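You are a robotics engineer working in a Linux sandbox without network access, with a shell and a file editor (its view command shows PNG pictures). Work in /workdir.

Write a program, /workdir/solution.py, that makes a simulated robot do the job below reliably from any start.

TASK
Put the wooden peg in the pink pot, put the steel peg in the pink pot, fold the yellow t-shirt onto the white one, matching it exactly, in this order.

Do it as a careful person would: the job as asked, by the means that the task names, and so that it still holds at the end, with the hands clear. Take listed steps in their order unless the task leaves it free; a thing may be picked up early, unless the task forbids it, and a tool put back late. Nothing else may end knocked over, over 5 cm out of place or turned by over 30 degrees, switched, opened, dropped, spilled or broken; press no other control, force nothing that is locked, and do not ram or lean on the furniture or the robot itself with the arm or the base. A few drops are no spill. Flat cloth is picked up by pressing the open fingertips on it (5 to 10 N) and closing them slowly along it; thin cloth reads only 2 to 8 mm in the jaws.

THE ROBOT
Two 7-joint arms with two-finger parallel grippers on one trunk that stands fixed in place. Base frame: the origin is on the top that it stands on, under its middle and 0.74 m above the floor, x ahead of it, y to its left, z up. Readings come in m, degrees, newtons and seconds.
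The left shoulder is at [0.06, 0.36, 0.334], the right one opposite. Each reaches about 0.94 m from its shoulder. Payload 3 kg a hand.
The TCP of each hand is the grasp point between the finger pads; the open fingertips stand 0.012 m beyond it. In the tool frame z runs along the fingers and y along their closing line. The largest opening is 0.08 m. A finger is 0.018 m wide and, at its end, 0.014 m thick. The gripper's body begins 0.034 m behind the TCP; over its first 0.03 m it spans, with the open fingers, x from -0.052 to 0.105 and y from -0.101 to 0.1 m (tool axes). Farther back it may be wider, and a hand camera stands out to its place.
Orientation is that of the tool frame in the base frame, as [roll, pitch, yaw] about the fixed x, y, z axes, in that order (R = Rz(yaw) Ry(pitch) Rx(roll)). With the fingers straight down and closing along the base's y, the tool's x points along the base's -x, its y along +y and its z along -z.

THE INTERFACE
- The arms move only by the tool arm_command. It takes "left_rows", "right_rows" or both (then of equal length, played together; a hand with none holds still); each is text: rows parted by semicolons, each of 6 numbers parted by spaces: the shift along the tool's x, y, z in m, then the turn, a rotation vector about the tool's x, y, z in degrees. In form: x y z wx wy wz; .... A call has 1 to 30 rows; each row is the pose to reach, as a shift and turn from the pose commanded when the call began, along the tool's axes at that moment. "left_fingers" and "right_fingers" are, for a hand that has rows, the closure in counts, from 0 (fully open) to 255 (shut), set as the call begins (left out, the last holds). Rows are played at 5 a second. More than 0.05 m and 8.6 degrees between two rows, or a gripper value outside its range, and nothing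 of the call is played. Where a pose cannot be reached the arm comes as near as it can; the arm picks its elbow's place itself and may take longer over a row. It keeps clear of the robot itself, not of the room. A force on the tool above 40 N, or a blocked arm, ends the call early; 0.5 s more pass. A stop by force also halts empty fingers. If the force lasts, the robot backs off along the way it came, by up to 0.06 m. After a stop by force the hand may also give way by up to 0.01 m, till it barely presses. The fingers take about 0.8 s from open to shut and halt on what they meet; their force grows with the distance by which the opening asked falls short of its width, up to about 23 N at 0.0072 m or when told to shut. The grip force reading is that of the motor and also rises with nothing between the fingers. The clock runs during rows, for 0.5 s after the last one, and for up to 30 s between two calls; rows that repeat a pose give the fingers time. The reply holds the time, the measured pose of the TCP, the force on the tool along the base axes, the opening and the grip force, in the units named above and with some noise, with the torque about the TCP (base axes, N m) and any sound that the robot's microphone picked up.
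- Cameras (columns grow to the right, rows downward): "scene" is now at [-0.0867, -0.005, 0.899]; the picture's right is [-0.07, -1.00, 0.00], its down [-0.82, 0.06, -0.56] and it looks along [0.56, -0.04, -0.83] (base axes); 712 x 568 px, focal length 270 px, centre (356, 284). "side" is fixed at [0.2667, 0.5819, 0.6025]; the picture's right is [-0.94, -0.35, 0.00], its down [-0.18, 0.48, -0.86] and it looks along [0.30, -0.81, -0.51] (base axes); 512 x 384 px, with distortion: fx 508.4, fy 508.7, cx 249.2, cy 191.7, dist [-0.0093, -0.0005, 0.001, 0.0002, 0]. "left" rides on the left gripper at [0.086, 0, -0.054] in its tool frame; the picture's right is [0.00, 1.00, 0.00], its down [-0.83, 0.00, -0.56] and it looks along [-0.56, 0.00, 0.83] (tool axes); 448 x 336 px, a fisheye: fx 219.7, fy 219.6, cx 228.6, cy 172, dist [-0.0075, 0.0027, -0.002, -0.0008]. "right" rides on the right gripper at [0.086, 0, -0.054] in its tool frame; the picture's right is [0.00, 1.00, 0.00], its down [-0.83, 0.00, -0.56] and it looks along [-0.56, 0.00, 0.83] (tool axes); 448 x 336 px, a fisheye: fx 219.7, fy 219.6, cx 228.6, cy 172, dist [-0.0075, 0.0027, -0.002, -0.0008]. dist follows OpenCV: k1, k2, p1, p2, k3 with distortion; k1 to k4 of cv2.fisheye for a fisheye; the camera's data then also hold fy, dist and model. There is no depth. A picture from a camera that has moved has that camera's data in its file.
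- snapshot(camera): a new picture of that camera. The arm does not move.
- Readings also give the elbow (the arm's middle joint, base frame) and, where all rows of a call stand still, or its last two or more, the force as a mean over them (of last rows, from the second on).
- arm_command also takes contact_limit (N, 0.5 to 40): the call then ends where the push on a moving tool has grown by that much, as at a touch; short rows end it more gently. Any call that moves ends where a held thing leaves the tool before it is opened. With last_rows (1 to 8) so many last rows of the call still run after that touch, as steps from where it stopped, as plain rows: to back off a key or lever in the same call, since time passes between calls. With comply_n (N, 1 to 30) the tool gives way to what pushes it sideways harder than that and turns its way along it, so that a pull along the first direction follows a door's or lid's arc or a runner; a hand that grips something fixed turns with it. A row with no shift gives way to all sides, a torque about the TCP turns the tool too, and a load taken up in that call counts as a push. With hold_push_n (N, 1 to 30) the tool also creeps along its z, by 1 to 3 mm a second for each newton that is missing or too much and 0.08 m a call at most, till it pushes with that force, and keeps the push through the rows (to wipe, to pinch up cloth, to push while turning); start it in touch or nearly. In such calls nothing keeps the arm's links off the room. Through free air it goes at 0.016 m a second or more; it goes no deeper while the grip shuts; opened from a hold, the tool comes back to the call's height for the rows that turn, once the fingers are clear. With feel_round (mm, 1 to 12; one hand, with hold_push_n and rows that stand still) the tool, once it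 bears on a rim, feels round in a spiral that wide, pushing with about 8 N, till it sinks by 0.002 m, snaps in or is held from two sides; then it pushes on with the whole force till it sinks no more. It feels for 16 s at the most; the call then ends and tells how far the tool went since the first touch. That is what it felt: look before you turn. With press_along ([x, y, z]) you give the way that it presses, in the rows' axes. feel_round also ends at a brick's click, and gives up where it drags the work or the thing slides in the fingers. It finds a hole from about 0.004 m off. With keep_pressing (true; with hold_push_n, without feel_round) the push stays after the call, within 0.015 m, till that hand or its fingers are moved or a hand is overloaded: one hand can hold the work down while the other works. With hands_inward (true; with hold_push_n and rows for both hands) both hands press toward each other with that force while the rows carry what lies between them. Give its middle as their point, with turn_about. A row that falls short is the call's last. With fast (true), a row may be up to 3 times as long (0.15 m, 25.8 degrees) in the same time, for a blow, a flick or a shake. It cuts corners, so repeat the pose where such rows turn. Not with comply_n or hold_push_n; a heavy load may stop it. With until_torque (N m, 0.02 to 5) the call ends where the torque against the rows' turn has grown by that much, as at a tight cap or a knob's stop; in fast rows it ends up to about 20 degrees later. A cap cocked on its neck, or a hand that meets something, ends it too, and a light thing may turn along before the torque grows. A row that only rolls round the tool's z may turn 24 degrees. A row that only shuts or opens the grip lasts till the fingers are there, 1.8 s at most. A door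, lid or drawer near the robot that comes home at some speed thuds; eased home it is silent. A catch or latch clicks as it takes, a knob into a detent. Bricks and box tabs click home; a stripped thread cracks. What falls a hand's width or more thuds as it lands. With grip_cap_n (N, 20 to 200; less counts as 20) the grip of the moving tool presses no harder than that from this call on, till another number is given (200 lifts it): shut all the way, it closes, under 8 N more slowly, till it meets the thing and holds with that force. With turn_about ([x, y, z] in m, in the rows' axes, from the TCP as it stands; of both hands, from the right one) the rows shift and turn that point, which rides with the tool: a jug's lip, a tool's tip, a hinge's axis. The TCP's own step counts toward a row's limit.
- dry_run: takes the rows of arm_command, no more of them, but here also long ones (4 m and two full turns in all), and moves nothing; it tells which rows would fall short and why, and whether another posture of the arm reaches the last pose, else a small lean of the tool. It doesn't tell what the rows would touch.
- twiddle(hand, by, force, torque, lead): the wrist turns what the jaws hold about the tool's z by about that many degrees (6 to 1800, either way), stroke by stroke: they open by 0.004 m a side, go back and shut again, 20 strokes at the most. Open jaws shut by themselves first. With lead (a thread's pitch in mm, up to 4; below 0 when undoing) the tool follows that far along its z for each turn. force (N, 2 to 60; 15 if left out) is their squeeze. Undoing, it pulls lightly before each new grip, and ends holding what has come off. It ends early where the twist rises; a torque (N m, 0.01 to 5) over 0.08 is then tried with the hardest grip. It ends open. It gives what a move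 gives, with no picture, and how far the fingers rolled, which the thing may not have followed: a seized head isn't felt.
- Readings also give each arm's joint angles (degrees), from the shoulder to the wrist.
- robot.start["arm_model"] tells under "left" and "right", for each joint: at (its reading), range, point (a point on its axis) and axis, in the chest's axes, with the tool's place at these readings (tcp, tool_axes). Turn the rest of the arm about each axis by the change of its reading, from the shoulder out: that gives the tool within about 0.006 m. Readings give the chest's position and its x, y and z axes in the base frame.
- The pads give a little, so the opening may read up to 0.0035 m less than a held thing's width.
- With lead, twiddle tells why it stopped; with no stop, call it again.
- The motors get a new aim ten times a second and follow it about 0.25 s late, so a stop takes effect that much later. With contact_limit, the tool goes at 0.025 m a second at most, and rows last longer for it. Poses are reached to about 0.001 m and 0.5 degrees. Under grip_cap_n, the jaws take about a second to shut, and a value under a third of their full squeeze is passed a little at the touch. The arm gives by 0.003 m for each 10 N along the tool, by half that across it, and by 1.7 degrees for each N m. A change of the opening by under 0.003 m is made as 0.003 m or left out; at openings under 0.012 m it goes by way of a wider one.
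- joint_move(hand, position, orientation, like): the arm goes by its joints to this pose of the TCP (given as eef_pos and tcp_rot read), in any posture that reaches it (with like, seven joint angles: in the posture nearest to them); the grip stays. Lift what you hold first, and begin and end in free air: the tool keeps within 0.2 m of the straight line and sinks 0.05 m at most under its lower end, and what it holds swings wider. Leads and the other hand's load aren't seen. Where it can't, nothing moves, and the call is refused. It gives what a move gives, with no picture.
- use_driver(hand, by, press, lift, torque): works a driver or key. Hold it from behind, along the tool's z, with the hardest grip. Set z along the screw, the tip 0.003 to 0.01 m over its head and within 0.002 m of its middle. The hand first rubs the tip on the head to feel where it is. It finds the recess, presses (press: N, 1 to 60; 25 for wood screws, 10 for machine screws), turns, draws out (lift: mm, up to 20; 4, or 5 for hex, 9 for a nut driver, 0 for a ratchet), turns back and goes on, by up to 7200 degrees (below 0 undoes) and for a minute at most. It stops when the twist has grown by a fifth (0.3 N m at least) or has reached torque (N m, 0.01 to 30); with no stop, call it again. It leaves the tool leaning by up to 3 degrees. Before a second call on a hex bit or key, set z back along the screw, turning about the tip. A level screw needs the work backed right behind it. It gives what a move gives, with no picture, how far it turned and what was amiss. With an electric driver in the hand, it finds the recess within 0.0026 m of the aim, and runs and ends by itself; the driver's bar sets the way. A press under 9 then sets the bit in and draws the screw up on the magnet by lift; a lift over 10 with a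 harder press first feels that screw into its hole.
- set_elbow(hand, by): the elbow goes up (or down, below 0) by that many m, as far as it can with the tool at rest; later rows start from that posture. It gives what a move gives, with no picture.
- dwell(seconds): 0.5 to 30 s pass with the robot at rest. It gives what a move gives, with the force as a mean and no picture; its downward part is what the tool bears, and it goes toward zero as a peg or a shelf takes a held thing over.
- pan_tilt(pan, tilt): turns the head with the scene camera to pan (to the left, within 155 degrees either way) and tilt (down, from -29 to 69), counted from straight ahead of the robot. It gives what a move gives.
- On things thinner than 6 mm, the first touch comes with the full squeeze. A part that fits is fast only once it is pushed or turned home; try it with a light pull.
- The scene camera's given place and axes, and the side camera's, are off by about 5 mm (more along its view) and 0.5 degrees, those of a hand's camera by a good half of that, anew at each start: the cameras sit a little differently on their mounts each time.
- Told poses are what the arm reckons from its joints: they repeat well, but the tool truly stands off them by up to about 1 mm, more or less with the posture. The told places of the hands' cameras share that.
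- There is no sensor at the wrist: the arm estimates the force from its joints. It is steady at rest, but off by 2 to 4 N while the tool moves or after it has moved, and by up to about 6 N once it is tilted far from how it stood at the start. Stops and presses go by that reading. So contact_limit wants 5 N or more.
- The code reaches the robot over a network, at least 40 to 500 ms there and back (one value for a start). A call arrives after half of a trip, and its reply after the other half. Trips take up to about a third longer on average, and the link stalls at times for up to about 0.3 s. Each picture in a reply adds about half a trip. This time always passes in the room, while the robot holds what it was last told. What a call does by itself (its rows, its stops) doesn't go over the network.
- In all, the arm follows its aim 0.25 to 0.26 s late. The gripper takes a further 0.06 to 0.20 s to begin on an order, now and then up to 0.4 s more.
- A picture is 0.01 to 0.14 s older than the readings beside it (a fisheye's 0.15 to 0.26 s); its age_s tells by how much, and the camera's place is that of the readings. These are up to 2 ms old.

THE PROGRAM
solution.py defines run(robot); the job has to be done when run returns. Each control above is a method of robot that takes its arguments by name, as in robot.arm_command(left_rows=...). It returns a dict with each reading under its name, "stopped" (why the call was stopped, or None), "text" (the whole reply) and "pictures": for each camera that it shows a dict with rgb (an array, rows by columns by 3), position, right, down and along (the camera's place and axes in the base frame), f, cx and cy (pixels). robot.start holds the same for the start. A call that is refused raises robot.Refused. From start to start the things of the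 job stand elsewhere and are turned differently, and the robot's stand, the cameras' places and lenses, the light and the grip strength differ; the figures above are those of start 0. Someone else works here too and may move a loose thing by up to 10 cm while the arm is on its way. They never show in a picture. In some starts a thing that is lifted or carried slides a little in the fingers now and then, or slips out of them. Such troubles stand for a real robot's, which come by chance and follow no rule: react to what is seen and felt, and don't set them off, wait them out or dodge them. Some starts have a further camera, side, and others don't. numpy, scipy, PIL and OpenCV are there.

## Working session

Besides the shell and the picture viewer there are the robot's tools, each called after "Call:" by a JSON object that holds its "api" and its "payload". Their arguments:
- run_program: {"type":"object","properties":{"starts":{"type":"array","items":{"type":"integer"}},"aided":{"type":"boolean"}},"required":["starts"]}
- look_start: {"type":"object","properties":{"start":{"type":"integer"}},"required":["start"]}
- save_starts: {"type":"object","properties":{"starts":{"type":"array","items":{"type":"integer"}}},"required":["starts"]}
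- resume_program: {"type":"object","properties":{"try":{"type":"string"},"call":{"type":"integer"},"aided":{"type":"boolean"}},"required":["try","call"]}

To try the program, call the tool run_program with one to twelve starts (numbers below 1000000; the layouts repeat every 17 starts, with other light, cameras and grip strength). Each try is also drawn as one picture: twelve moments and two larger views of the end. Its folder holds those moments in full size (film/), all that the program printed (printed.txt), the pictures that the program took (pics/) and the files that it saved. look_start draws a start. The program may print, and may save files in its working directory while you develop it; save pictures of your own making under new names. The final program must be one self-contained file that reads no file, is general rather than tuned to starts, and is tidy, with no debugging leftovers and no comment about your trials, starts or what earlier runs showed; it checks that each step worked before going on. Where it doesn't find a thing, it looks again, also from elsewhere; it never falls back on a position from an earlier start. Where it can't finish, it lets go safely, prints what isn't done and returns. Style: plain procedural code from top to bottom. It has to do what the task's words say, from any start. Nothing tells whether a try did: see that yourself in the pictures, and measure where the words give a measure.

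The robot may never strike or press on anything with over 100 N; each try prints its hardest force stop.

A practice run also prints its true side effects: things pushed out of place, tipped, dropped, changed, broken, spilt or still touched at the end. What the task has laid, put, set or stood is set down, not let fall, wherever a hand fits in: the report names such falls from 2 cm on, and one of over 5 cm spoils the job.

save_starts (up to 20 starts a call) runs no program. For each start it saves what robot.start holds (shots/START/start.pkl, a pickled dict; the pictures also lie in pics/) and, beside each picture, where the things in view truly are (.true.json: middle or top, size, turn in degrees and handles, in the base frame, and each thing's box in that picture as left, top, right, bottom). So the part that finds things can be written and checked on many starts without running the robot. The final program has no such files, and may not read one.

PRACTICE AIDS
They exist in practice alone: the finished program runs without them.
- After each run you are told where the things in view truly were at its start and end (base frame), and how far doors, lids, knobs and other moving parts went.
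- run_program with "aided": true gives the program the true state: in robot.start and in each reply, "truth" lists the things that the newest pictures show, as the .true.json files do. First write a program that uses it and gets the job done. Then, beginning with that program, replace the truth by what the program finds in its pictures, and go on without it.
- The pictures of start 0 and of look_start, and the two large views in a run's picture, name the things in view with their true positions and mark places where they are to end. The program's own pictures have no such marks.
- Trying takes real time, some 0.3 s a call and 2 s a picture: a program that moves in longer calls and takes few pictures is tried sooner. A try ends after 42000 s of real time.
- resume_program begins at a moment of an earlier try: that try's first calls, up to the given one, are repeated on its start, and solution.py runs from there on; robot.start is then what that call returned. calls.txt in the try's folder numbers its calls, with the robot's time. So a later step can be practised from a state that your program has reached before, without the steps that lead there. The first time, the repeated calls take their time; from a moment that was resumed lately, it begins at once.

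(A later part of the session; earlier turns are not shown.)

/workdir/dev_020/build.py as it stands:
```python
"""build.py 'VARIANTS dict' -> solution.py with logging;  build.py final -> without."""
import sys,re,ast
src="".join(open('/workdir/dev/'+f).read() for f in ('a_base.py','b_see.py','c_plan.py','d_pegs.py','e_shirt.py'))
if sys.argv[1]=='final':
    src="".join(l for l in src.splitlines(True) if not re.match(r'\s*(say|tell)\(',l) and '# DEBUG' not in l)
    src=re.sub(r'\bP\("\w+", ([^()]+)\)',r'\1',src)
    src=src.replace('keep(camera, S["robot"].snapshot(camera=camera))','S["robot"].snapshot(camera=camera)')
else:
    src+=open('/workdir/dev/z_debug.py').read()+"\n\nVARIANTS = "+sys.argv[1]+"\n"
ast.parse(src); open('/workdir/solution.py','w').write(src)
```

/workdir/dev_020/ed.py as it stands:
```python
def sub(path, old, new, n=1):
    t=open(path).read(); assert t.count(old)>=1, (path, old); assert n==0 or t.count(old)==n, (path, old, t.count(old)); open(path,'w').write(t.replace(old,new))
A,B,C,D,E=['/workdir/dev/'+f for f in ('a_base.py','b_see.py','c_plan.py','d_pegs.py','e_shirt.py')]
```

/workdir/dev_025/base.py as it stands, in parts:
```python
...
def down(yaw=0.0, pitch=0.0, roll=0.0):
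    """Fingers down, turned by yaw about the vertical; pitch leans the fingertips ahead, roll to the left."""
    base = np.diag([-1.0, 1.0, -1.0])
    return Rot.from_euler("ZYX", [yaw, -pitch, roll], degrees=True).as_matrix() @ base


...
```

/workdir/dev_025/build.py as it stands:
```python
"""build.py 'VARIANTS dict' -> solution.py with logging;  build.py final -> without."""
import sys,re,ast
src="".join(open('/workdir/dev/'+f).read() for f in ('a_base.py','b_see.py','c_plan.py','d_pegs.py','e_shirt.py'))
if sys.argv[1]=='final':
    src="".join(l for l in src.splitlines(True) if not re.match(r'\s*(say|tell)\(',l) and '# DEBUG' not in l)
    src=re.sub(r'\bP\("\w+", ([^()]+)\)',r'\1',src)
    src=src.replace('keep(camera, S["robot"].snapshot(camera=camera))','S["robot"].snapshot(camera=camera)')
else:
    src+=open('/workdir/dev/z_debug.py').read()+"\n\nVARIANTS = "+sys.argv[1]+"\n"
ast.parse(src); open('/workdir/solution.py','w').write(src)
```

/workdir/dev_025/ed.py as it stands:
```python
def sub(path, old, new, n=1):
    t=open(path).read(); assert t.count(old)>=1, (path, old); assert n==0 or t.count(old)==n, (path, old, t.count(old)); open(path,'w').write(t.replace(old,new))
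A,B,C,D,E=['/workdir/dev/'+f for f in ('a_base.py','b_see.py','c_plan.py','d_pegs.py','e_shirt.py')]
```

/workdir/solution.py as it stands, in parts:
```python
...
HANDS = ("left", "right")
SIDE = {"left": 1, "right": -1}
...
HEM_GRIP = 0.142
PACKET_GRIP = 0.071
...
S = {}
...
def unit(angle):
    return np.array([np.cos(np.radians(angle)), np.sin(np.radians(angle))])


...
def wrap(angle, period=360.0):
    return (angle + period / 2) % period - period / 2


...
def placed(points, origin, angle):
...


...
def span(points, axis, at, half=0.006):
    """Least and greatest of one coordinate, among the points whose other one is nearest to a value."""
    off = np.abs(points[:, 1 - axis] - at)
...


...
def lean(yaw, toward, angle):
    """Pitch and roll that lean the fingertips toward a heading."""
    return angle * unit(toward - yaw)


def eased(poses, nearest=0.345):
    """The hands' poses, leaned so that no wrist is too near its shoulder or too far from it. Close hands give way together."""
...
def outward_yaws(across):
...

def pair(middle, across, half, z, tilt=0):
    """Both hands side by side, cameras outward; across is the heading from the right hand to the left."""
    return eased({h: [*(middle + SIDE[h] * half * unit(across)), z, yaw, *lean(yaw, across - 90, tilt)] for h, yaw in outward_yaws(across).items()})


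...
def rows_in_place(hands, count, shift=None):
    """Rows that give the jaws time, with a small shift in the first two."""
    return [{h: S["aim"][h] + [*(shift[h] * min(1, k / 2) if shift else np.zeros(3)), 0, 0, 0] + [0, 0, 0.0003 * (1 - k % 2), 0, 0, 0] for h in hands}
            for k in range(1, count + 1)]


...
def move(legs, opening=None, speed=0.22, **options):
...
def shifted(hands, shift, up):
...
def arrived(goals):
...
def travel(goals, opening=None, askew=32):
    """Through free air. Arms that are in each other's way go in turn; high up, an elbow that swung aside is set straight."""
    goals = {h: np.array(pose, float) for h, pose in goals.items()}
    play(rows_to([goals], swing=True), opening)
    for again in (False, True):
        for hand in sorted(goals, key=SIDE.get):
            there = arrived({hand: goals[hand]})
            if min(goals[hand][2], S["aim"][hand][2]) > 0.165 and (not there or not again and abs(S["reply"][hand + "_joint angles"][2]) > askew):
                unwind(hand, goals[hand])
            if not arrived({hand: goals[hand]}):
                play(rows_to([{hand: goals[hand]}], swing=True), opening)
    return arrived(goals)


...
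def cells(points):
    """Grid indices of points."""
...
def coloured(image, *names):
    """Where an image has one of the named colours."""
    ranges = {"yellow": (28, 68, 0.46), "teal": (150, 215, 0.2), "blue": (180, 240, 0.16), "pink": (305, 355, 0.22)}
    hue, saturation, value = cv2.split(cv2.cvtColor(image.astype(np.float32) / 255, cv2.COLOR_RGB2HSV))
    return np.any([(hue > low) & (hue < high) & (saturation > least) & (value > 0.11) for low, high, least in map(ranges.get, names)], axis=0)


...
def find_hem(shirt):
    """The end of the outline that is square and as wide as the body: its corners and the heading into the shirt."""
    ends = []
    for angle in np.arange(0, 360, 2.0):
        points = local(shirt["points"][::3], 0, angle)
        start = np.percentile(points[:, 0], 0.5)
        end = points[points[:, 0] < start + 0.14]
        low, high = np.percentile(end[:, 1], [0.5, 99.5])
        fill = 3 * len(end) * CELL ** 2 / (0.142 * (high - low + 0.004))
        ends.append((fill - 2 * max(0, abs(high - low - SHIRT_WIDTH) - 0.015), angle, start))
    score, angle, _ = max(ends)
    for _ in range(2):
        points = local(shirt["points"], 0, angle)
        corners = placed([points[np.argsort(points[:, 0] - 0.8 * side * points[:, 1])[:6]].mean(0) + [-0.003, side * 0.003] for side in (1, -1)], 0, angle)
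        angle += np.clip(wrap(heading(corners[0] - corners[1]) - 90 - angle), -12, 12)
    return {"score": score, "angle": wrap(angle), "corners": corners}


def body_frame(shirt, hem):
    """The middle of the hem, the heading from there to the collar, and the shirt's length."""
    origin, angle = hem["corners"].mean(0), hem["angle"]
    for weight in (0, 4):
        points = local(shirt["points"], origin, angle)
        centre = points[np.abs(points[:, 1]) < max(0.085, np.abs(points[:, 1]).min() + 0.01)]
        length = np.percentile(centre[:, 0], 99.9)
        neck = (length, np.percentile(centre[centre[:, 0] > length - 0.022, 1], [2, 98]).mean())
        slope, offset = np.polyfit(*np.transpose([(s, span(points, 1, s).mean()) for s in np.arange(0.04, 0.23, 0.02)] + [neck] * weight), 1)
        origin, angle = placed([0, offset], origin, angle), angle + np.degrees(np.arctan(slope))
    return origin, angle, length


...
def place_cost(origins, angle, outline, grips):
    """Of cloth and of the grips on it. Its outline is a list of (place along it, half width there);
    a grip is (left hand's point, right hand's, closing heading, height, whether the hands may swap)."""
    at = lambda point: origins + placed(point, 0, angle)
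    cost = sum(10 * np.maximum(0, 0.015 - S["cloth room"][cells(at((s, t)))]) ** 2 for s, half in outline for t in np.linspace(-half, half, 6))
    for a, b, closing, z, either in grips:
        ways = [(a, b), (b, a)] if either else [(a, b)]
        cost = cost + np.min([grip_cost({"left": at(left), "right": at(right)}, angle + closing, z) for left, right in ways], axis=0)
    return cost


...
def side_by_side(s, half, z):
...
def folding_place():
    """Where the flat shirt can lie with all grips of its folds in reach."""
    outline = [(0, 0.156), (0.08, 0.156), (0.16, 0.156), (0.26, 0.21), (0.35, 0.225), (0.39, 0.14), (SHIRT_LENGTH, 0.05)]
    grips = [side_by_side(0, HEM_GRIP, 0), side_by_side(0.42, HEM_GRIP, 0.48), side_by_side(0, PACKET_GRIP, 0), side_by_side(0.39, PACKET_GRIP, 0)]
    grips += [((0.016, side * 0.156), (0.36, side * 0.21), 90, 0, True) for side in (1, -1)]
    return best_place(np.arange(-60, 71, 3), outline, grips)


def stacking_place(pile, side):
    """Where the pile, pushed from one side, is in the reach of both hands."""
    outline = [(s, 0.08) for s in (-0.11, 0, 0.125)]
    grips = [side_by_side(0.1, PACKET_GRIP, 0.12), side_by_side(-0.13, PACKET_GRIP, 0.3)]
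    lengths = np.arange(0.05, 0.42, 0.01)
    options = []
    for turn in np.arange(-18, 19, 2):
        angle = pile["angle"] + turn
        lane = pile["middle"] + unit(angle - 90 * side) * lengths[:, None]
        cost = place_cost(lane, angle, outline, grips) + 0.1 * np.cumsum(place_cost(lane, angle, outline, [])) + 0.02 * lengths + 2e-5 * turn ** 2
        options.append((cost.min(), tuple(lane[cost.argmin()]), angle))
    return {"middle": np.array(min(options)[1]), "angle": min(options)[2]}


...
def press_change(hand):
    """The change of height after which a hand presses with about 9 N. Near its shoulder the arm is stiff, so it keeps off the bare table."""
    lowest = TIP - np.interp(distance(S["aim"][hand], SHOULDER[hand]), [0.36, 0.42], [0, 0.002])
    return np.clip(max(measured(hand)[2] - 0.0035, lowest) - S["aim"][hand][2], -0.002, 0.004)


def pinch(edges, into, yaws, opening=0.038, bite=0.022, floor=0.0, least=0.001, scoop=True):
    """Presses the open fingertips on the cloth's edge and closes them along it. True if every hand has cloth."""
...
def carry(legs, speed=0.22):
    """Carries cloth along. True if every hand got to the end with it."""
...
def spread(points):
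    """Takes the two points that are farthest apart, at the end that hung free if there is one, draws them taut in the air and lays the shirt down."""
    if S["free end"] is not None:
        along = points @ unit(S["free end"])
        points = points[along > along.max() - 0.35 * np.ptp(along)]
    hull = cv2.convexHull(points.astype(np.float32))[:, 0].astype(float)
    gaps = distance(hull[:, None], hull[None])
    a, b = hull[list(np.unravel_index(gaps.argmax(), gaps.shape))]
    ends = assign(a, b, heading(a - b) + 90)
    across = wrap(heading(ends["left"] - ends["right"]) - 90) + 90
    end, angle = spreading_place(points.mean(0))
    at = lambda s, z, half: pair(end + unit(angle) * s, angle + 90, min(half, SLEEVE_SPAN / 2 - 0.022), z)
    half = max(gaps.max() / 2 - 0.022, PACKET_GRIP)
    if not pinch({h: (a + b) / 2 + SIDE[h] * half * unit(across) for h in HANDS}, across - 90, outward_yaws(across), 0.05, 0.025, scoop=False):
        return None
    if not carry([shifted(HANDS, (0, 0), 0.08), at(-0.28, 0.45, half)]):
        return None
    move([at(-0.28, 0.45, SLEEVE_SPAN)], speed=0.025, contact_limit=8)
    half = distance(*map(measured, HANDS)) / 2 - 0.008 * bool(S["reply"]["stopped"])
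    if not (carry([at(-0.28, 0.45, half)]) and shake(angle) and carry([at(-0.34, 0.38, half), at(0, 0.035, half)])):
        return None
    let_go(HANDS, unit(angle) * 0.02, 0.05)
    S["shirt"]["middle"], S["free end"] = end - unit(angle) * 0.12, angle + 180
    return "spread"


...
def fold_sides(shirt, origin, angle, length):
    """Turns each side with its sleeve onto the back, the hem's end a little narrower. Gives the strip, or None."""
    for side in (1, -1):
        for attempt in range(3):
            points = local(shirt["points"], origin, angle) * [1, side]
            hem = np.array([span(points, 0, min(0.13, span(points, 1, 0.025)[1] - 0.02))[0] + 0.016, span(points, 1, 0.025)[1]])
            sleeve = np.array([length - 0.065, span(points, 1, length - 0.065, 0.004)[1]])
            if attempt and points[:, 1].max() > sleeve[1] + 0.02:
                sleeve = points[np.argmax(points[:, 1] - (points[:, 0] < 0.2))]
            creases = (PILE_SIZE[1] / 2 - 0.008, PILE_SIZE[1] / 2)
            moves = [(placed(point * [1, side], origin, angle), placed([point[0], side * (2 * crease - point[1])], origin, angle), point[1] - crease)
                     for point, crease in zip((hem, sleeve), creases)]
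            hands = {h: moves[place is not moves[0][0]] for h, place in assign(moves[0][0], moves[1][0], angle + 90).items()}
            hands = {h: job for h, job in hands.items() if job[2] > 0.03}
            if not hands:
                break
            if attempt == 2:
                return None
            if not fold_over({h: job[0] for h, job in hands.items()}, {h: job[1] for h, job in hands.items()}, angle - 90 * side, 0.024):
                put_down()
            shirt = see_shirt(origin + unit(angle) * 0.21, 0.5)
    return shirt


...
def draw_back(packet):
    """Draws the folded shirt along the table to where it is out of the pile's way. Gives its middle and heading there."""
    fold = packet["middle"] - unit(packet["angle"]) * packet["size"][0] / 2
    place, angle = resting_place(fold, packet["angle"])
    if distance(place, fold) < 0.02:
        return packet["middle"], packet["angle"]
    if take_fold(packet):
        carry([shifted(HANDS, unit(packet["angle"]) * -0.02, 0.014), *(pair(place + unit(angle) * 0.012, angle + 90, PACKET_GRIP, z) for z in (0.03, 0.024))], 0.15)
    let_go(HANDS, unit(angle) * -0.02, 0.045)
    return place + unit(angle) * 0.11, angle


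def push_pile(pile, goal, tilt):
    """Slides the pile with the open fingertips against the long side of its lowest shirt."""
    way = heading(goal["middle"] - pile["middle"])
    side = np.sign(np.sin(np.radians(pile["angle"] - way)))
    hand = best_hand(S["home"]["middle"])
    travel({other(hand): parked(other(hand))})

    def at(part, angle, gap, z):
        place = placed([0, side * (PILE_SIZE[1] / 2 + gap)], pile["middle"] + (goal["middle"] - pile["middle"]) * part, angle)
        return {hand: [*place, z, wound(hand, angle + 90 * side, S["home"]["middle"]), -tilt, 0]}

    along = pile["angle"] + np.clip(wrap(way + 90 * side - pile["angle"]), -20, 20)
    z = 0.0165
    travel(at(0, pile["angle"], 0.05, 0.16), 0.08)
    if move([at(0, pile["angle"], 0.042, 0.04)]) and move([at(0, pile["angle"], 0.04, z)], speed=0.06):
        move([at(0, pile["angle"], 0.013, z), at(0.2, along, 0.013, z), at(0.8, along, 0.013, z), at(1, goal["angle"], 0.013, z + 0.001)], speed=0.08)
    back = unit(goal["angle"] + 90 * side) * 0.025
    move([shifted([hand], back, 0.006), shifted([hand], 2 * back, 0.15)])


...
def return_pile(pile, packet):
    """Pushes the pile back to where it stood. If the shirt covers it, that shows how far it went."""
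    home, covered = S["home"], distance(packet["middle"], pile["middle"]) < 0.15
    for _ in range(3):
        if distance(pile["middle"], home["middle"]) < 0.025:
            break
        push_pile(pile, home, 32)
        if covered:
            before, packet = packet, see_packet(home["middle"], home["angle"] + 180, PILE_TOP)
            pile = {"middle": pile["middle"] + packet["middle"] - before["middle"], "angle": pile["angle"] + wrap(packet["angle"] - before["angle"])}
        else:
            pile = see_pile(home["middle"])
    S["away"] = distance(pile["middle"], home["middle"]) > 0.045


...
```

```bash
cd /workdir; python3 - <<'EOF'
exec(open('/workdir/dev/ed.py').read())
sub(A,'''    return eased({h: [*(middle + SIDE[h] * half * unit(across)), z, yaw, *lean(yaw, across - 90, tilt)] for h, yaw in outward_yaws(across).items()})''',
'''    return eased({h: [*(middle + SIDE[h] * half * unit(across)), z, yaw, *lean(yaw, across - 90, tilt)]
                  for h, yaw in outward_yaws(across).items()})''')
sub(A,'''    return [{h: S["aim"][h] + [*(shift[h] * min(1, k / 2) if shift else np.zeros(3)), 0, 0, 0] + [0, 0, 0.0003 * (1 - k % 2), 0, 0, 0] for h in hands}
            for k in range(1, count + 1)]''',
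'''    offset = lambda h, k: (shift[h] if shift else np.zeros(3)) * min(1, k / 2) + [0, 0, 0.0003 * (1 - k % 2)]
    return [{h: S["aim"][h] + [*offset(h, k), 0, 0, 0] for h in hands} for k in range(1, count + 1)]''')
sub(A,'''            there = arrived({hand: goals[hand]})
            if min(goals[hand][2], S["aim"][hand][2]) > 0.165 and (not there or not again and abs(S["reply"][hand + "_joint angles"][2]) > askew):''',
'''            swung = not again and abs(S["reply"][hand + "_joint angles"][2]) > askew
            if min(goals[hand][2], S["aim"][hand][2]) > 0.165 and (swung or not arrived({hand: goals[hand]})):''')
sub(B,'''    return np.any([(hue > low) & (hue < high) & (saturation > least) & (value > 0.11) for low, high, least in map(ranges.get, names)], axis=0)''',
'''    masks = [(hue > low) & (hue < high) & (saturation > least) for low, high, least in map(ranges.get, names)]
    return np.any(masks, axis=0) & (value > 0.11)''')
sub(B,'''        corners = placed([points[np.argsort(points[:, 0] - 0.8 * side * points[:, 1])[:6]].mean(0) + [-0.003, side * 0.003] for side in (1, -1)], 0, angle)''',
'''        corners = placed([points[np.argsort(points[:, 0] - 0.8 * side * points[:, 1])[:6]].mean(0) + [-0.003, side * 0.003]
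                          for side in (1, -1)], 0, angle)''')
sub(B,'''        slope, offset = np.polyfit(*np.transpose([(s, span(points, 1, s).mean()) for s in np.arange(0.04, 0.23, 0.02)] + [neck] * weight), 1)''',
'''        spine = [(s, span(points, 1, s).mean()) for s in np.arange(0.04, 0.23, 0.02)] + [neck] * weight
        slope, offset = np.polyfit(*np.transpose(spine), 1)''')
sub(C,'''    cost = sum(10 * np.maximum(0, 0.015 - S["cloth room"][cells(at((s, t)))]) ** 2 for s, half in outline for t in np.linspace(-half, half, 6))''',
'''    cloth = [(s, t) for s, half in outline for t in np.linspace(-half, half, 6)]
    cost = sum(10 * np.maximum(0, 0.015 - S["cloth room"][cells(at(point))]) ** 2 for point in cloth)''')
sub(C,'''    grips = [side_by_side(0, HEM_GRIP, 0), side_by_side(0.42, HEM_GRIP, 0.48), side_by_side(0, PACKET_GRIP, 0), side_by_side(0.39, PACKET_GRIP, 0)]''',
'''    grips = [side_by_side(0, HEM_GRIP, 0), side_by_side(0.42, HEM_GRIP, 0.48)]
    grips += [side_by_side(s, PACKET_GRIP, 0) for s in (0, 0.39)]''')
sub(C,'''        cost = place_cost(lane, angle, outline, grips) + 0.1 * np.cumsum(place_cost(lane, angle, outline, [])) + 0.02 * lengths + 2e-5 * turn ** 2''',
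'''        on_the_way = np.cumsum(place_cost(lane, angle, outline, []))
        cost = place_cost(lane, angle, outline, grips) + 0.1 * on_the_way + 0.02 * lengths + 2e-5 * turn ** 2''')
sub(E,'''    """The change of height after which a hand presses with about 9 N. Near its shoulder the arm is stiff, so it keeps off the bare table."""''',
'''    """The change of height after which a hand presses with about 9 N.
    Near its shoulder the arm is stiff, so there it keeps off the bare table."""''')
sub(E,'''    """Takes the two points that are farthest apart, at the end that hung free if there is one, draws them taut in the air and lays the shirt down."""''',
'''    """Takes the two points that are farthest apart, at the end that hung free if there is one,
    draws them taut in the air and lays the shirt down."""''')
sub(E,'''    if not pinch({h: (a + b) / 2 + SIDE[h] * half * unit(across) for h in HANDS}, across - 90, outward_yaws(across), 0.05, 0.025, scoop=False):''',
'''    grips = {h: (a + b) / 2 + SIDE[h] * half * unit(across) for h in HANDS}
    if not pinch(grips, across - 90, outward_yaws(across), 0.05, 0.025, scoop=False):''')
sub(E,'''            moves = [(placed(point * [1, side], origin, angle), placed([point[0], side * (2 * crease - point[1])], origin, angle), point[1] - crease)
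                     for point, crease in zip((hem, sleeve), creases)]''',
'''            moves = [(placed([s, side * t], origin, angle), placed([s, side * (2 * crease - t)], origin, angle), t - crease)
                     for (s, t), crease in zip((hem, sleeve), creases)]''')
sub(E,'''        carry([shifted(HANDS, unit(packet["angle"]) * -0.02, 0.014), *(pair(place + unit(angle) * 0.012, angle + 90, PACKET_GRIP, z) for z in (0.03, 0.024))], 0.15)''',
'''        ends = [pair(place + unit(angle) * 0.012, angle + 90, PACKET_GRIP, z) for z in (0.03, 0.024)]
        carry([shifted(HANDS, unit(packet["angle"]) * -0.02, 0.014), *ends], 0.15)''')
sub(E,'''        move([at(0, pile["angle"], 0.013, z), at(0.2, along, 0.013, z), at(0.8, along, 0.013, z), at(1, goal["angle"], 0.013, z + 0.001)], speed=0.08)''',
'''        way_there = [at(part, angle, 0.013, z) for part, angle in ((0, pile["angle"]), (0.2, along), (0.8, along))]
        move(way_there + [at(1, goal["angle"], 0.013, z + 0.001)], speed=0.08)''')
sub(E,'''            pile = {"middle": pile["middle"] + packet["middle"] - before["middle"], "angle": pile["angle"] + wrap(packet["angle"] - before["angle"])}''',
'''            pile = {"middle": pile["middle"] + packet["middle"] - before["middle"],
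                    "angle": pile["angle"] + wrap(packet["angle"] - before["angle"])}''')
EOF
python3 dev/build.py '{}'; python3 dev/t11.py 009_start2 010_start104 2 | tail -14;  python3 dev/build.py final; awk 'length>140{print FILENAME":"NR": "$0}' solution.py; cp solution.py dev/final_026.py
```

```text
see: area 0.0426 print 0.0020 None
   packet [0.539 0.262] 186 [0.223 0.193] fill 0.994 True
   misfit [0.0020 -0.0020 -0.0030 0.011]
see: area 0.0418 print 0.0016 None
   packet [0.545 0.491] 182 [0.222 0.191] fill 0.986 True
   back {middle:[0.542 0.495] angle:0.500} {middle:[0.542 0.594] angle:4 score:0.137} None None
see: area 0.0418 print 0.0016 None
   packet [0.545 0.491] 182 [0.222 0.191] fill 0.986 True
   back {middle:[0.542 0.495] angle:0.500} {middle:[0.542 0.594] angle:4 score:0.137} None None
see: area 0.0418 print 0.0016 None
   packet [0.545 0.491] 182 [0.222 0.191] fill 0.986 True
   back {middle:[0.542 0.495] angle:0.500} {middle:[0.542 0.594] angle:4 score:0.137} None None
Not done: push the pile back to its place
251.4 3 [(22.8, 'left', [0.33, 0.4, 0.45], -104, np.float64(0.3)), (22.8, 'left', [0.33, 0.4, 0.45], -104, np.float64(0.3)), (22.8, 'left', [0.33, 0.4, 0.45], -104, np.float64(0.3))]
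```

Call:
{"api": "run_program", "payload": {"starts": [270,271,267,268,269,255,256,257,258,259,260,261]}}

```text
start 270: the program ran to its end; ended at 412 s after 161 calls; force stops 0; side effects: none; picture: runs/026_start270/film.png
truly, at the start (base frame, m): wooden peg middle [0.219, -0.171, 0.008], turned 38.0 degrees; pink pot middle [0.083, -0.096, 0.025], turned 38.0 degrees; steel peg middle [0.151, -0.259, 0.008], turned 45.0 degrees; yellow t-shirt middle [0.338, 0.102, 0.032], its own corners (two of the hem, then the upper outer ends) [[0.397, 0.049, 0.001], [0.34, 0.094, 0.001], [0.372, 0.206, 0.001], [0.322, 0.009, 0.001]], the middle of its top edge [0.294, 0.177, 0.005], 20% lying open; folded white t-shirt middle [0.636, 0.349, 0.031], turned 46.0 degrees; folded blue t-shirt middle [0.634, 0.346, 0.01], turned 44.0 degrees
truly, at the end (base frame, m): wooden peg middle [0.08, -0.098, 0.012], turned -21.0 degrees; pink pot middle [0.083, -0.095, 0.025], turned 38.0 degrees; steel peg middle [0.091, -0.082, 0.012], turned -24.0 degrees; yellow t-shirt middle [0.461, 0.277, 0.013], its own corners (two of the hem, then the upper outer ends) [[0.571, 0.296, 0.005], [0.518, 0.366, 0.003], [0.441, 0.352, 0.015], [0.533, 0.234, 0.016]], the middle of its top edge [0.537, 0.338, 0.002], 27% lying open; folded white t-shirt middle [0.652, 0.349, 0.031], turned 38.0 degrees; folded blue t-shirt middle [0.656, 0.35, 0.01], turned 36.0 degrees; blue washing trug middle [0.457, 0.617, 0.043], turned -45.0 degrees
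Stopped: the shirt does not lie squarely on the pile
Not done: match it to the white one

start 271: the program ran to its end; ended at 310 s after 142 calls; force stops 0; side effects: none; picture: runs/026_start271/film.png
truly, at the start (base frame, m): wooden peg middle [0.647, -0.14, 0.008], turned 118.0 degrees; pink pot middle [0.492, -0.207, 0.025], turned 122.0 degrees; steel peg middle [0.629, -0.244, 0.008], turned 25.0 degrees; yellow t-shirt middle [0.523, 0.179, 0.032], its own corners (two of the hem, then the upper outer ends) [[0.444, 0.175, 0.001], [0.516, 0.183, 0.001], [0.572, 0.081, 0.001], [0.468, 0.256, 0.001]], the middle of its top edge [0.607, 0.157, 0.005], 20% lying open
truly, at the end (base frame, m): wooden peg middle [0.49, -0.208, 0.012], turned 119.0 degrees; pink pot middle [0.492, -0.207, 0.025], turned 122.0 degrees; steel peg middle [0.492, -0.204, 0.028], turned 29.0 degrees; yellow t-shirt middle [0.567, 0.545, 0.056], its own corners (two of the hem, then the upper outer ends) [[0.502, 0.503, 0.047], [0.51, 0.597, 0.049], [0.513, 0.629, 0.054], [0.519, 0.49, 0.052]], the middle of its top edge [0.435, 0.539, 0.043], 31% lying open; folded white t-shirt middle [0.554, 0.543, 0.031], turned 90.0 degrees; folded blue t-shirt middle [0.555, 0.541, 0.01], turned 89.0 degrees
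Done.

start 267: the program ran to its end; ended at 339 s after 149 calls; force stops 2, the hardest at 51 N; side effects: none; picture: runs/026_start267/film.png
truly, at the start (base frame, m): wooden peg middle [0.608, -0.166, 0.008], turned 148.0 degrees; pink pot middle [0.485, -0.224, 0.025], turned 111.0 degrees; steel peg middle [0.617, -0.29, 0.008], turned 46.0 degrees; yellow t-shirt middle [0.523, 0.179, 0.032], its own corners (two of the hem, then the upper outer ends) [[0.444, 0.175, 0.001], [0.516, 0.183, 0.001], [0.572, 0.081, 0.001], [0.468, 0.256, 0.001]], the middle of its top edge [0.607, 0.157, 0.005], 20% lying open
truly, at the end (base frame, m): wooden peg middle [0.483, -0.224, 0.012], turned 149.0 degrees; pink pot middle [0.485, -0.224, 0.025], turned 111.0 degrees; steel peg middle [0.487, -0.222, 0.028], turned 59.0 degrees; yellow t-shirt middle [0.556, 0.547, 0.055], its own corners (two of the hem, then the upper outer ends) [[0.478, 0.494, 0.047], [0.479, 0.613, 0.048], [0.499, 0.595, 0.053], [0.522, 0.488, 0.052]], the middle of its top edge [0.434, 0.537, 0.043], 28% lying open; folded white t-shirt middle [0.548, 0.546, 0.031], turned 91.0 degrees; folded blue t-shirt middle [0.548, 0.543, 0.01], turned 90.0 degrees; blue washing trug middle [0.242, 0.581, 0.043], turned -10.0 degrees
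Done.

start 268: the program ran to its end; ended at 349 s after 147 calls; force stops 0; side effects: none; picture: runs/026_start268/film.png
truly, at the start (base frame, m): wooden peg middle [0.607, -0.152, 0.008], turned 179.0 degrees; pink pot middle [0.476, -0.206, 0.025], turned 101.0 degrees; steel peg middle [0.65, -0.306, 0.008], turned 108.0 degrees; yellow t-shirt middle [0.523, 0.179, 0.032], its own corners (two of the hem, then the upper outer ends) [[0.444, 0.175, 0.001], [0.516, 0.183, 0.001], [0.572, 0.081, 0.001], [0.468, 0.256, 0.001]], the middle of its top edge [0.607, 0.157, 0.005], 20% lying open
truly, at the end (base frame, m): wooden peg middle [0.476, -0.207, 0.012], turned 178.0 degrees; pink pot middle [0.476, -0.206, 0.025], turned 101.0 degrees; steel peg middle [0.477, -0.214, 0.028], turned -89.0 degrees; yellow t-shirt middle [0.556, 0.569, 0.055], its own corners (two of the hem, then the upper outer ends) [[0.472, 0.507, 0.051], [0.467, 0.624, 0.045], [0.515, 0.638, 0.06], [0.533, 0.49, 0.063]], the middle of its top edge [0.432, 0.554, 0.043], 29% lying open; folded white t-shirt middle [0.549, 0.568, 0.031], turned 94.0 degrees; folded blue t-shirt middle [0.548, 0.561, 0.01], turned 93.0 degrees; blue washing trug middle [0.241, 0.579, 0.043], turned 0.0 degrees
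Done.

start 269: the program ran to its end; ended at 301 s after 135 calls; force stops 0; side effects: none; picture: runs/026_start269/film.png
truly, at the start (base frame, m): wooden peg middle [0.645, -0.158, 0.008], turned -138.0 degrees; pink pot middle [0.521, -0.227, 0.025], turned -119.0 degrees; steel peg middle [0.647, -0.284, 0.008], turned 120.0 degrees; yellow t-shirt middle [0.517, 0.161, 0.032], its own corners (two of the hem, then the upper outer ends) [[0.596, 0.165, 0.001], [0.524, 0.157, 0.001], [0.468, 0.259, 0.001], [0.572, 0.084, 0.001]], the middle of its top edge [0.433, 0.183, 0.005], 20% lying open
truly, at the end (base frame, m): wooden peg middle [0.523, -0.227, 0.012], turned -138.0 degrees; pink pot middle [0.521, -0.227, 0.025], turned -119.0 degrees; steel peg middle [0.52, -0.227, 0.028], turned 132.0 degrees; yellow t-shirt middle [0.557, 0.497, 0.055], its own corners (two of the hem, then the upper outer ends) [[0.498, 0.423, 0.059], [0.483, 0.546, 0.053], [0.518, 0.553, 0.058], [0.539, 0.423, 0.059]], the middle of its top edge [0.435, 0.493, 0.042], 29% lying open; folded white t-shirt middle [0.55, 0.499, 0.031], turned 95.0 degrees; folded blue t-shirt middle [0.549, 0.492, 0.01], turned 94.0 degrees
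Done.

start 255: the program ran to its end; ended at 352 s after 159 calls; force stops 2, the hardest at 49 N; side effects: none; picture: runs/026_start255/film.png
truly, at the start (base frame, m): wooden peg middle [0.642, -0.232, 0.008], turned 88.0 degrees; pink pot middle [0.456, -0.303, 0.025], turned -18.0 degrees; steel peg middle [0.62, -0.354, 0.008], turned 94.0 degrees; yellow t-shirt middle [0.523, 0.079, 0.032], its own corners (two of the hem, then the upper outer ends) [[0.444, 0.075, 0.001], [0.516, 0.083, 0.001], [0.572, -0.019, 0.001], [0.468, 0.156, 0.001]], the middle of its top edge [0.607, 0.057, 0.005], 20% lying open; folded white t-shirt middle [0.566, 0.453, 0.031], turned 89.0 degrees; folded blue t-shirt middle [0.558, 0.45, 0.01], turned 90.0 degrees
truly, at the end (base frame, m): wooden peg middle [0.457, -0.303, 0.012], turned 91.0 degrees; pink pot middle [0.456, -0.303, 0.025], turned -18.0 degrees; steel peg middle [0.455, -0.303, 0.028], turned -179.0 degrees; yellow t-shirt middle [0.569, 0.452, 0.054], its own corners (two of the hem, then the upper outer ends) [[0.484, 0.35, 0.045], [0.511, 0.52, 0.048], [0.532, 0.518, 0.059], [0.523, 0.407, 0.05]], the middle of its top edge [0.454, 0.468, 0.023], 30% lying open; folded white t-shirt middle [0.572, 0.454, 0.031], turned 86.0 degrees; folded blue t-shirt middle [0.564, 0.453, 0.01], turned 86.0 degrees; blue washing trug middle [0.297, 0.526, 0.043], turned 1.0 degrees
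Done.

start 256: the program ran to its end; ended at 383 s after 167 calls; force stops 1, the hardest at 56 N; side effects: none; picture: runs/026_start256/film.png
truly, at the start (base frame, m): wooden peg middle [0.646, -0.149, 0.008], turned -71.0 degrees; pink pot middle [0.513, -0.149, 0.025], turned -68.0 degrees; steel peg middle [0.614, -0.293, 0.008], turned 85.0 degrees; yellow t-shirt middle [0.523, 0.179, 0.032], its own corners (two of the hem, then the upper outer ends) [[0.444, 0.175, 0.001], [0.516, 0.183, 0.001], [0.572, 0.081, 0.001], [0.468, 0.256, 0.001]], the middle of its top edge [0.607, 0.157, 0.005], 20% lying open
truly, at the end (base frame, m): wooden peg middle [0.514, -0.15, 0.012], turned -72.0 degrees; pink pot middle [0.513, -0.149, 0.025], turned -68.0 degrees; steel peg middle [0.518, -0.147, 0.028], turned 19.0 degrees; yellow t-shirt middle [0.554, 0.57, 0.052], its own corners (two of the hem, then the upper outer ends) [[0.468, 0.467, 0.005], [0.475, 0.639, 0.044], [0.514, 0.637, 0.051], [0.514, 0.528, 0.055]], the middle of its top edge [0.43, 0.582, 0.043], 31% lying open; folded white t-shirt middle [0.543, 0.568, 0.031], turned 81.0 degrees; folded blue t-shirt middle [0.544, 0.572, 0.01], turned 81.0 degrees; blue washing trug middle [0.229, 0.571, 0.043], turned -5.0 degrees
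Stopped: the shirt does not lie squarely on the pile
Not done: match it to the white one

start 257: the program ran to its end; ended at 329 s after 144 calls; force stops 0; side effects: none; picture: runs/026_start257/film.png
truly, at the start (base frame, m): wooden peg middle [0.631, -0.171, 0.008], turned -175.0 degrees; pink pot middle [0.473, -0.267, 0.025], turned 109.0 degrees; steel peg middle [0.615, -0.311, 0.008], turned -99.0 degrees; yellow t-shirt middle [0.523, 0.179, 0.032], its own corners (two of the hem, then the upper outer ends) [[0.444, 0.175, 0.001], [0.516, 0.183, 0.001], [0.572, 0.081, 0.001], [0.468, 0.256, 0.001]], the middle of its top edge [0.607, 0.157, 0.005], 20% lying open
truly, at the end (base frame, m): wooden peg middle [0.473, -0.271, 0.012], turned -176.0 degrees; pink pot middle [0.473, -0.267, 0.025], turned 109.0 degrees; steel peg middle [0.471, -0.27, 0.028], turned -86.0 degrees; yellow t-shirt middle [0.548, 0.6, 0.054], its own corners (two of the hem, then the upper outer ends) [[0.469, 0.542, 0.045], [0.475, 0.651, 0.057], [0.502, 0.665, 0.059], [0.495, 0.554, 0.051]], the middle of its top edge [0.422, 0.592, 0.043], 30% lying open; folded white t-shirt middle [0.538, 0.6, 0.031], turned 91.0 degrees; folded blue t-shirt middle [0.537, 0.595, 0.01], turned 90.0 degrees
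Done.

start 258: the program ran to its end; ended at 373 s after 165 calls; force stops 2, the hardest at 53 N; side effects: none; picture: runs/026_start258/film.png
truly, at the start (base frame, m): wooden peg middle [0.613, -0.123, 0.008], turned -54.0 degrees; pink pot middle [0.47, -0.215, 0.025], turned -54.0 degrees; steel peg middle [0.607, -0.271, 0.008], turned 59.0 degrees; yellow t-shirt middle [0.517, 0.161, 0.032], its own corners (two of the hem, then the upper outer ends) [[0.596, 0.165, 0.001], [0.524, 0.157, 0.001], [0.468, 0.259, 0.001], [0.572, 0.084, 0.001]], the middle of its top edge [0.433, 0.183, 0.005], 20% lying open
truly, at the end (base frame, m): wooden peg middle [0.469, -0.217, 0.012], turned -55.0 degrees; pink pot middle [0.47, -0.215, 0.025], turned -54.0 degrees; steel peg middle [0.469, -0.216, 0.028], turned 36.0 degrees; yellow t-shirt middle [0.538, 0.534, 0.055], its own corners (two of the hem, then the upper outer ends) [[0.47, 0.472, 0.046], [0.477, 0.603, 0.048], [0.497, 0.57, 0.053], [0.501, 0.475, 0.059]], the middle of its top edge [0.419, 0.544, 0.027], 29% lying open; folded white t-shirt middle [0.54, 0.54, 0.031], turned 84.0 degrees; folded blue t-shirt middle [0.542, 0.541, 0.01], turned 83.0 degrees
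Done.

start 259: the program ran to its end; ended at 277 s after 132 calls; force stops 1, the hardest at 41 N; side effects: none; picture: runs/026_start259/film.png
truly, at the start (base frame, m): wooden peg middle [0.647, -0.185, 0.008], turned 149.0 degrees; pink pot middle [0.515, -0.225, 0.025], turned 39.0 degrees; steel peg middle [0.645, -0.278, 0.008], turned 98.0 degrees; yellow t-shirt middle [0.517, 0.161, 0.032], its own corners (two of the hem, then the upper outer ends) [[0.596, 0.165, 0.001], [0.524, 0.157, 0.001], [0.468, 0.259, 0.001], [0.572, 0.084, 0.001]], the middle of its top edge [0.433, 0.183, 0.005], 20% lying open
truly, at the end (base frame, m): wooden peg middle [0.515, -0.223, 0.012], turned 149.0 degrees; pink pot middle [0.515, -0.225, 0.025], turned 39.0 degrees; steel peg middle [0.512, -0.223, 0.028], turned -121.0 degrees; yellow t-shirt middle [0.549, 0.554, 0.056], its own corners (two of the hem, then the upper outer ends) [[0.465, 0.484, 0.046], [0.451, 0.588, 0.053], [0.529, 0.589, 0.052], [0.529, 0.459, 0.064]], the middle of its top edge [0.436, 0.55, 0.043], 27% lying open; folded white t-shirt middle [0.53, 0.551, 0.031], turned 98.0 degrees; folded blue t-shirt middle [0.53, 0.541, 0.01], turned 98.0 degrees
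Done.

start 260: the program ran to its end; ended at 363 s after 155 calls; force stops 0; side effects: none; picture: runs/026_start260/film.png
truly, at the start (base frame, m): wooden peg middle [0.612, -0.142, 0.008], turned 103.0 degrees; pink pot middle [0.467, -0.243, 0.025], turned -39.0 degrees; steel peg middle [0.609, -0.268, 0.008], turned 94.0 degrees; yellow t-shirt middle [0.523, 0.179, 0.032], its own corners (two of the hem, then the upper outer ends) [[0.444, 0.175, 0.001], [0.516, 0.183, 0.001], [0.572, 0.081, 0.001], [0.468, 0.256, 0.001]], the middle of its top edge [0.607, 0.157, 0.005], 20% lying open
truly, at the end (base frame, m): wooden peg middle [0.469, -0.242, 0.012], turned 104.0 degrees; pink pot middle [0.467, -0.243, 0.025], turned -39.0 degrees; steel peg middle [0.471, -0.243, 0.028], turned 12.0 degrees; yellow t-shirt middle [0.553, 0.542, 0.057], its own corners (two of the hem, then the upper outer ends) [[0.487, 0.484, 0.046], [0.478, 0.585, 0.046], [0.502, 0.602, 0.057], [0.542, 0.482, 0.06]], the middle of its top edge [0.428, 0.528, 0.038], 29% lying open; folded white t-shirt middle [0.55, 0.542, 0.031], turned 94.0 degrees; folded blue t-shirt middle [0.548, 0.535, 0.01], turned 93.0 degrees
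Done.

start 261: the program ran to its end; ended at 310 s after 130 calls; force stops 1, the hardest at 66 N; side effects: none; picture: runs/026_start261/film.png
truly, at the start (base frame, m): wooden peg middle [0.652, -0.125, 0.008], turned -101.0 degrees; pink pot middle [0.491, -0.21, 0.025], turned 76.0 degrees; steel peg middle [0.623, -0.309, 0.008], turned 17.0 degrees; yellow t-shirt middle [0.517, 0.161, 0.032], its own corners (two of the hem, then the upper outer ends) [[0.596, 0.165, 0.001], [0.524, 0.157, 0.001], [0.468, 0.259, 0.001], [0.572, 0.084, 0.001]], the middle of its top edge [0.433, 0.183, 0.005], 20% lying open
truly, at the end (base frame, m): wooden peg middle [0.49, -0.212, 0.012], turned -103.0 degrees; pink pot middle [0.491, -0.21, 0.025], turned 76.0 degrees; steel peg middle [0.494, -0.212, 0.028], turned -10.0 degrees; yellow t-shirt middle [0.559, 0.548, 0.055], its own corners (two of the hem, then the upper outer ends) [[0.496, 0.493, 0.05], [0.481, 0.588, 0.048], [0.532, 0.6, 0.061], [0.538, 0.49, 0.065]], the middle of its top edge [0.436, 0.542, 0.043], 29% lying open; folded white t-shirt middle [0.551, 0.549, 0.031], turned 91.0 degrees; folded blue t-shirt middle [0.552, 0.545, 0.01], turned 90.0 degrees; blue washing trug middle [0.265, 0.606, 0.043], turned 0.0 degrees
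Done.
```

View /workdir/runs/026_start270/film.png

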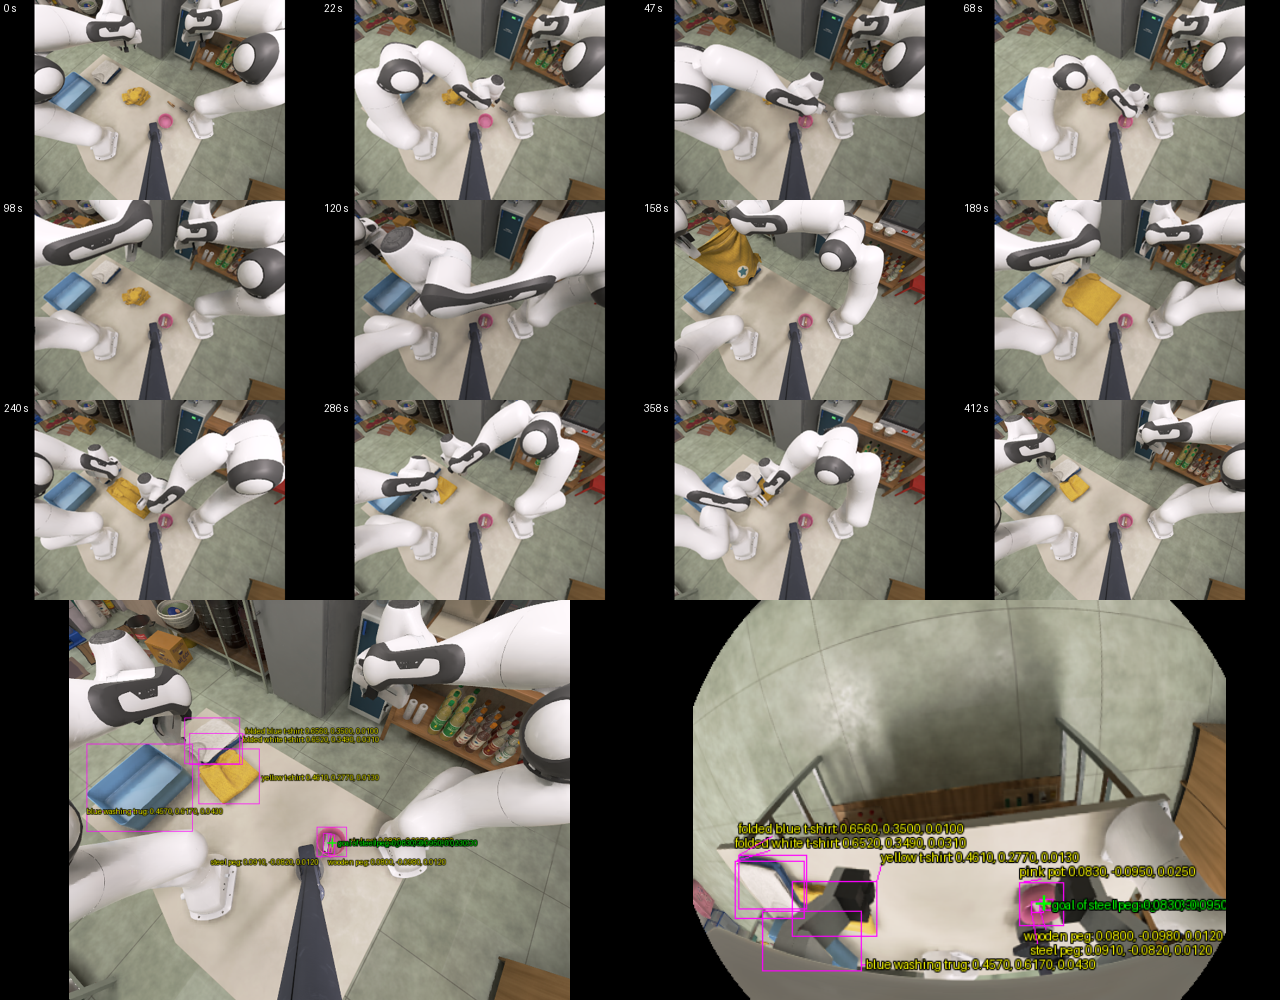

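```bash
cd /workdir; ls runs/026_start270 runs/026_start270/pics runs/026_start270/film; tail -50 runs/026_start270/calls.txt | cut -c1-200; cat dev/seq.py dev/fin.py dev/mont.py dev/top.py
```

```text
runs/026_start270:
calls.txt
film
film.png
pics
printed.txt
solution.py

runs/026_start270/film:
00_0s.png
01_22s.png
02_47s.png
03_68s.png
04_98s.png
05_120s.png
06_158s.png
07_189s.png
08_240s.png
09_286s.png
10_358s.png
11_412s.png

runs/026_start270/pics:
000_left.json
000_left.png
000_right.json
000_right.png
000_scene.json
000_scene.png
000_side.json
000_side.png
002_left.json
002_left.png
003_right.json
003_right.png
006_left.json
006_left.png
009_left.json
009_left.png
012_left.json
012_left.png
019_left.json
019_left.png
030_left.json
030_left.png
033_left.json
033_left.png
037_left.json
037_left.png
046_left.json
046_left.png
056_left.json
056_left.png
059_left.json
059_left.png
076_left.json
076_left.png
086_scene.json
086_scene.png
091_left.json
091_left.png
101_left.json
101_left.png
116_left.json
116_left.png
126_left.json
126_left.png
140_left.json
140_left.png
142_left.json
142_left.png
158_left.json
158_left.png
160_left.json
160_left.png
170_left.json
170_left.png
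178_left.json
178_left.png
187_left.json
187_left.png
196_left.json
196_left.png
112 279.6 s arm_command
113 280.0 s snapshot
114 285.7 s arm_command
115 288.9 s joint_move
116 293.4 s arm_command
117 296.5 s arm_command
118 299.8 s arm_command
119 303.9 s arm_command
120 305.4 s arm_command
121 306.8 s arm_command
122 309.7 s arm_command
123 311.8 s arm_command
124 316.6 s arm_command
125 320.4 s joint_move
126 320.8 s snapshot
127 324.6 s arm_command
128 325.0 s snapshot
129 329.0 s arm_command
130 330.7 s joint_move
131 333.0 s joint_move
132 336.8 s arm_command
133 339.4 s arm_command
134 342.7 s arm_command
135 345.2 s arm_command
136 349.0 s joint_move
137 349.4 s snapshot
138 353.4 s arm_command
139 355.1 s joint_move
140 358.0 s arm_command
141 362.2 s arm_command
142 365.3 s arm_command
143 370.0 s joint_move
144 370.4 s snapshot
145 374.4 s arm_command
146 376.9 s joint_move
147 380.0 s arm_command
148 383.3 s arm_command
149 386.6 s arm_command
150 389.7 s arm_command
151 394.3 s joint_move
152 394.8 s snapshot
153 396.2 s arm_command
154 398.3 s arm_command
155 399.9 s arm_command
156 401.2 s arm_command
157 403.7 s arm_command
158 405.6 s arm_command
159 407.9 s arm_command
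160 408.3 s snapshot
161 411.4 s arm_command
"""All cloth looks of runs, one run a row, from look FIRST on: seq.py OUT FIRST COLS RUN..."""
import sys,glob,pickle,os,re; sys.path[:0]=['/workdir','/workdir/dev']
os.chdir('/workdir')
from solution import *
from mont import mont
ims=[]; F=int(sys.argv[2]); N=int(sys.argv[3])
for r in sys.argv[4:]:
    ns=[int(n) for n in re.findall(r'#(\d+)see: area',open(f'runs/{r}/log.txt').read())]
    if F<0: ns=ns[ns.index(int(re.search(r'#(\d+)see: area[^\n]*\n\[see\][^\n]*\n   packet',open(f'runs/{r}/log.txt').read())[1]))+1:][:N]
    else: ns=ns[F:F+N]
    for n in ns:
        c=pickle.load(open(glob.glob(f'runs/{r}/shot{n:03d}_*.pkl')[0],'rb'))['cam']
        p=np.array(c['position']); w=0.3 if p[2]>0.45 else 0.17; z=0.05 if p[1]>0.2 and p[2]<0.45 else 0.005
        g=np.linspace(w,-w,330); P3=np.dstack([*np.meshgrid(p[0]+g,p[1]+g,indexing='ij'),np.full((330,330),z)])
        u,v=cv2.split(project(c,P3).astype(np.float32)); im=cv2.remap(c['rgb'],u,v,cv2.INTER_CUBIC)[...,::-1].copy()
        cv2.putText(im,'%s #%d'%(r.split('start')[1],n),(4,22),0,0.8,(0,0,255),2); ims.append(im)
    ims+=[np.zeros((330,330,3),np.uint8)]*(N-len(ns))
mont(ims,sys.argv[1],N,min(330,1980//N))
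"""Top views of the cloth looks of runs, one run a row: fin.py OUT COLS RUN..."""
import sys,glob,pickle,os,re; sys.path[:0]=['/workdir','/workdir/dev']
os.chdir('/workdir')
from solution import *
from mont import mont
ims=[]; N=int(sys.argv[2])
for r in sys.argv[3:]:
    ns=[int(n) for n in re.findall(r'#(\d+)see: area',open(f'runs/{r}/log.txt').read())][-N:]
    ims+=[np.zeros((330,330,3),np.uint8)]*(N-len(ns))
    for n in ns:
        c=pickle.load(open(glob.glob(f'runs/{r}/shot{n:03d}_*.pkl')[0],'rb'))['cam']
        p=np.array(c['position']); w=0.3 if p[2]>0.45 else 0.17; z=0.05 if p[1]>0.2 and p[2]<0.45 else 0.005
        g=np.linspace(w,-w,330); P3=np.dstack([*np.meshgrid(p[0]+g,p[1]+g,indexing='ij'),np.full((330,330),z)])
        u,v=cv2.split(project(c,P3).astype(np.float32)); im=cv2.remap(c['rgb'],u,v,cv2.INTER_CUBIC)[...,::-1].copy()
        cv2.putText(im,'%s #%d'%(r.split('start')[1],n),(4,16),0,0.55,(0,0,255),2); ims.append(im)
mont(ims,sys.argv[1],N,min(330,1980//N))
import sys,cv2,numpy as np,os
def mont(files,out,cols=3,h=480):
    ims=[]
    for f in files:
        im=cv2.imread(f) if isinstance(f,str) else f
        im=cv2.resize(im,(int(im.shape[1]*h/im.shape[0]),h),interpolation=cv2.INTER_CUBIC if im.shape[0]<h else cv2.INTER_AREA)
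        if isinstance(f,str): cv2.putText(im,os.path.basename(f)[:-4],(5,18),0,0.6,(0,0,255),2)
        ims.append(im)
    w=max(i.shape[1] for i in ims)
    ims=[np.pad(i,((0,0),(0,w-i.shape[1]),(0,0))) for i in ims]
    cols=min(cols,len(ims))
    while len(ims)%cols: ims.append(np.zeros_like(ims[0]))
    cv2.imwrite(out,np.vstack([np.hstack(ims[i:i+cols]) for i in range(0,len(ims),cols)]))
if __name__=="__main__":
    mont(sys.argv[4:],sys.argv[1],int(sys.argv[2]),int(sys.argv[3]))
import sys,json,cv2,numpy as np
sys.path.insert(0,'/workdir/dev')
from base import project
def load(f):
    c=json.load(open(f[:-4]+'.json')); c['rgb']=cv2.imread(f)[...,::-1].copy(); return c
def top(c,x0=0.05,x1=0.78,y0=-0.3,y1=0.72,res=0.0015,z=0.003,grid=True):
    xs=np.arange(x1,x0,-res); ys=np.arange(y1,y0,-res)
    P=np.stack(np.broadcast_arrays(xs[:,None],ys[None,:],z),-1)
    uv=project(c,P).astype(np.float32)
    im=cv2.remap(c['rgb'][...,::-1].copy(),uv[...,0],uv[...,1],cv2.INTER_CUBIC)
    if grid:
        for x in np.arange(np.ceil(x0*10)/10,x1,0.1):
            cv2.putText(im,'%.1f'%x,(0,int((x1-x)/res)+4),0,0.4,(0,0,200),1)
            for y in np.arange(np.ceil(y0*10)/10,y1,0.1):
                cv2.drawMarker(im,(int((y1-y)/res),int((x1-x)/res)),(0,0,200),0,5)
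        for y in np.arange(np.ceil(y0*10)/10,y1,0.1):
            cv2.putText(im,'%.1f'%y,(int((y1-y)/res)-10,im.shape[0]-3),0,0.4,(0,0,200),1)
    return im
if __name__=="__main__":
    from mont import mont
    ims=[]
    for f in sys.argv[3:]:
        if f.startswith('r:'): ims.append(f[2:]); continue
        im=top(load(f)); cv2.putText(im,f.replace('runs/','').replace('pics/','')[:-4],(25,18),0,0.6,(0,0,255),2); ims.append(im)
    mont(ims,sys.argv[1],int(sys.argv[2]),487)
```

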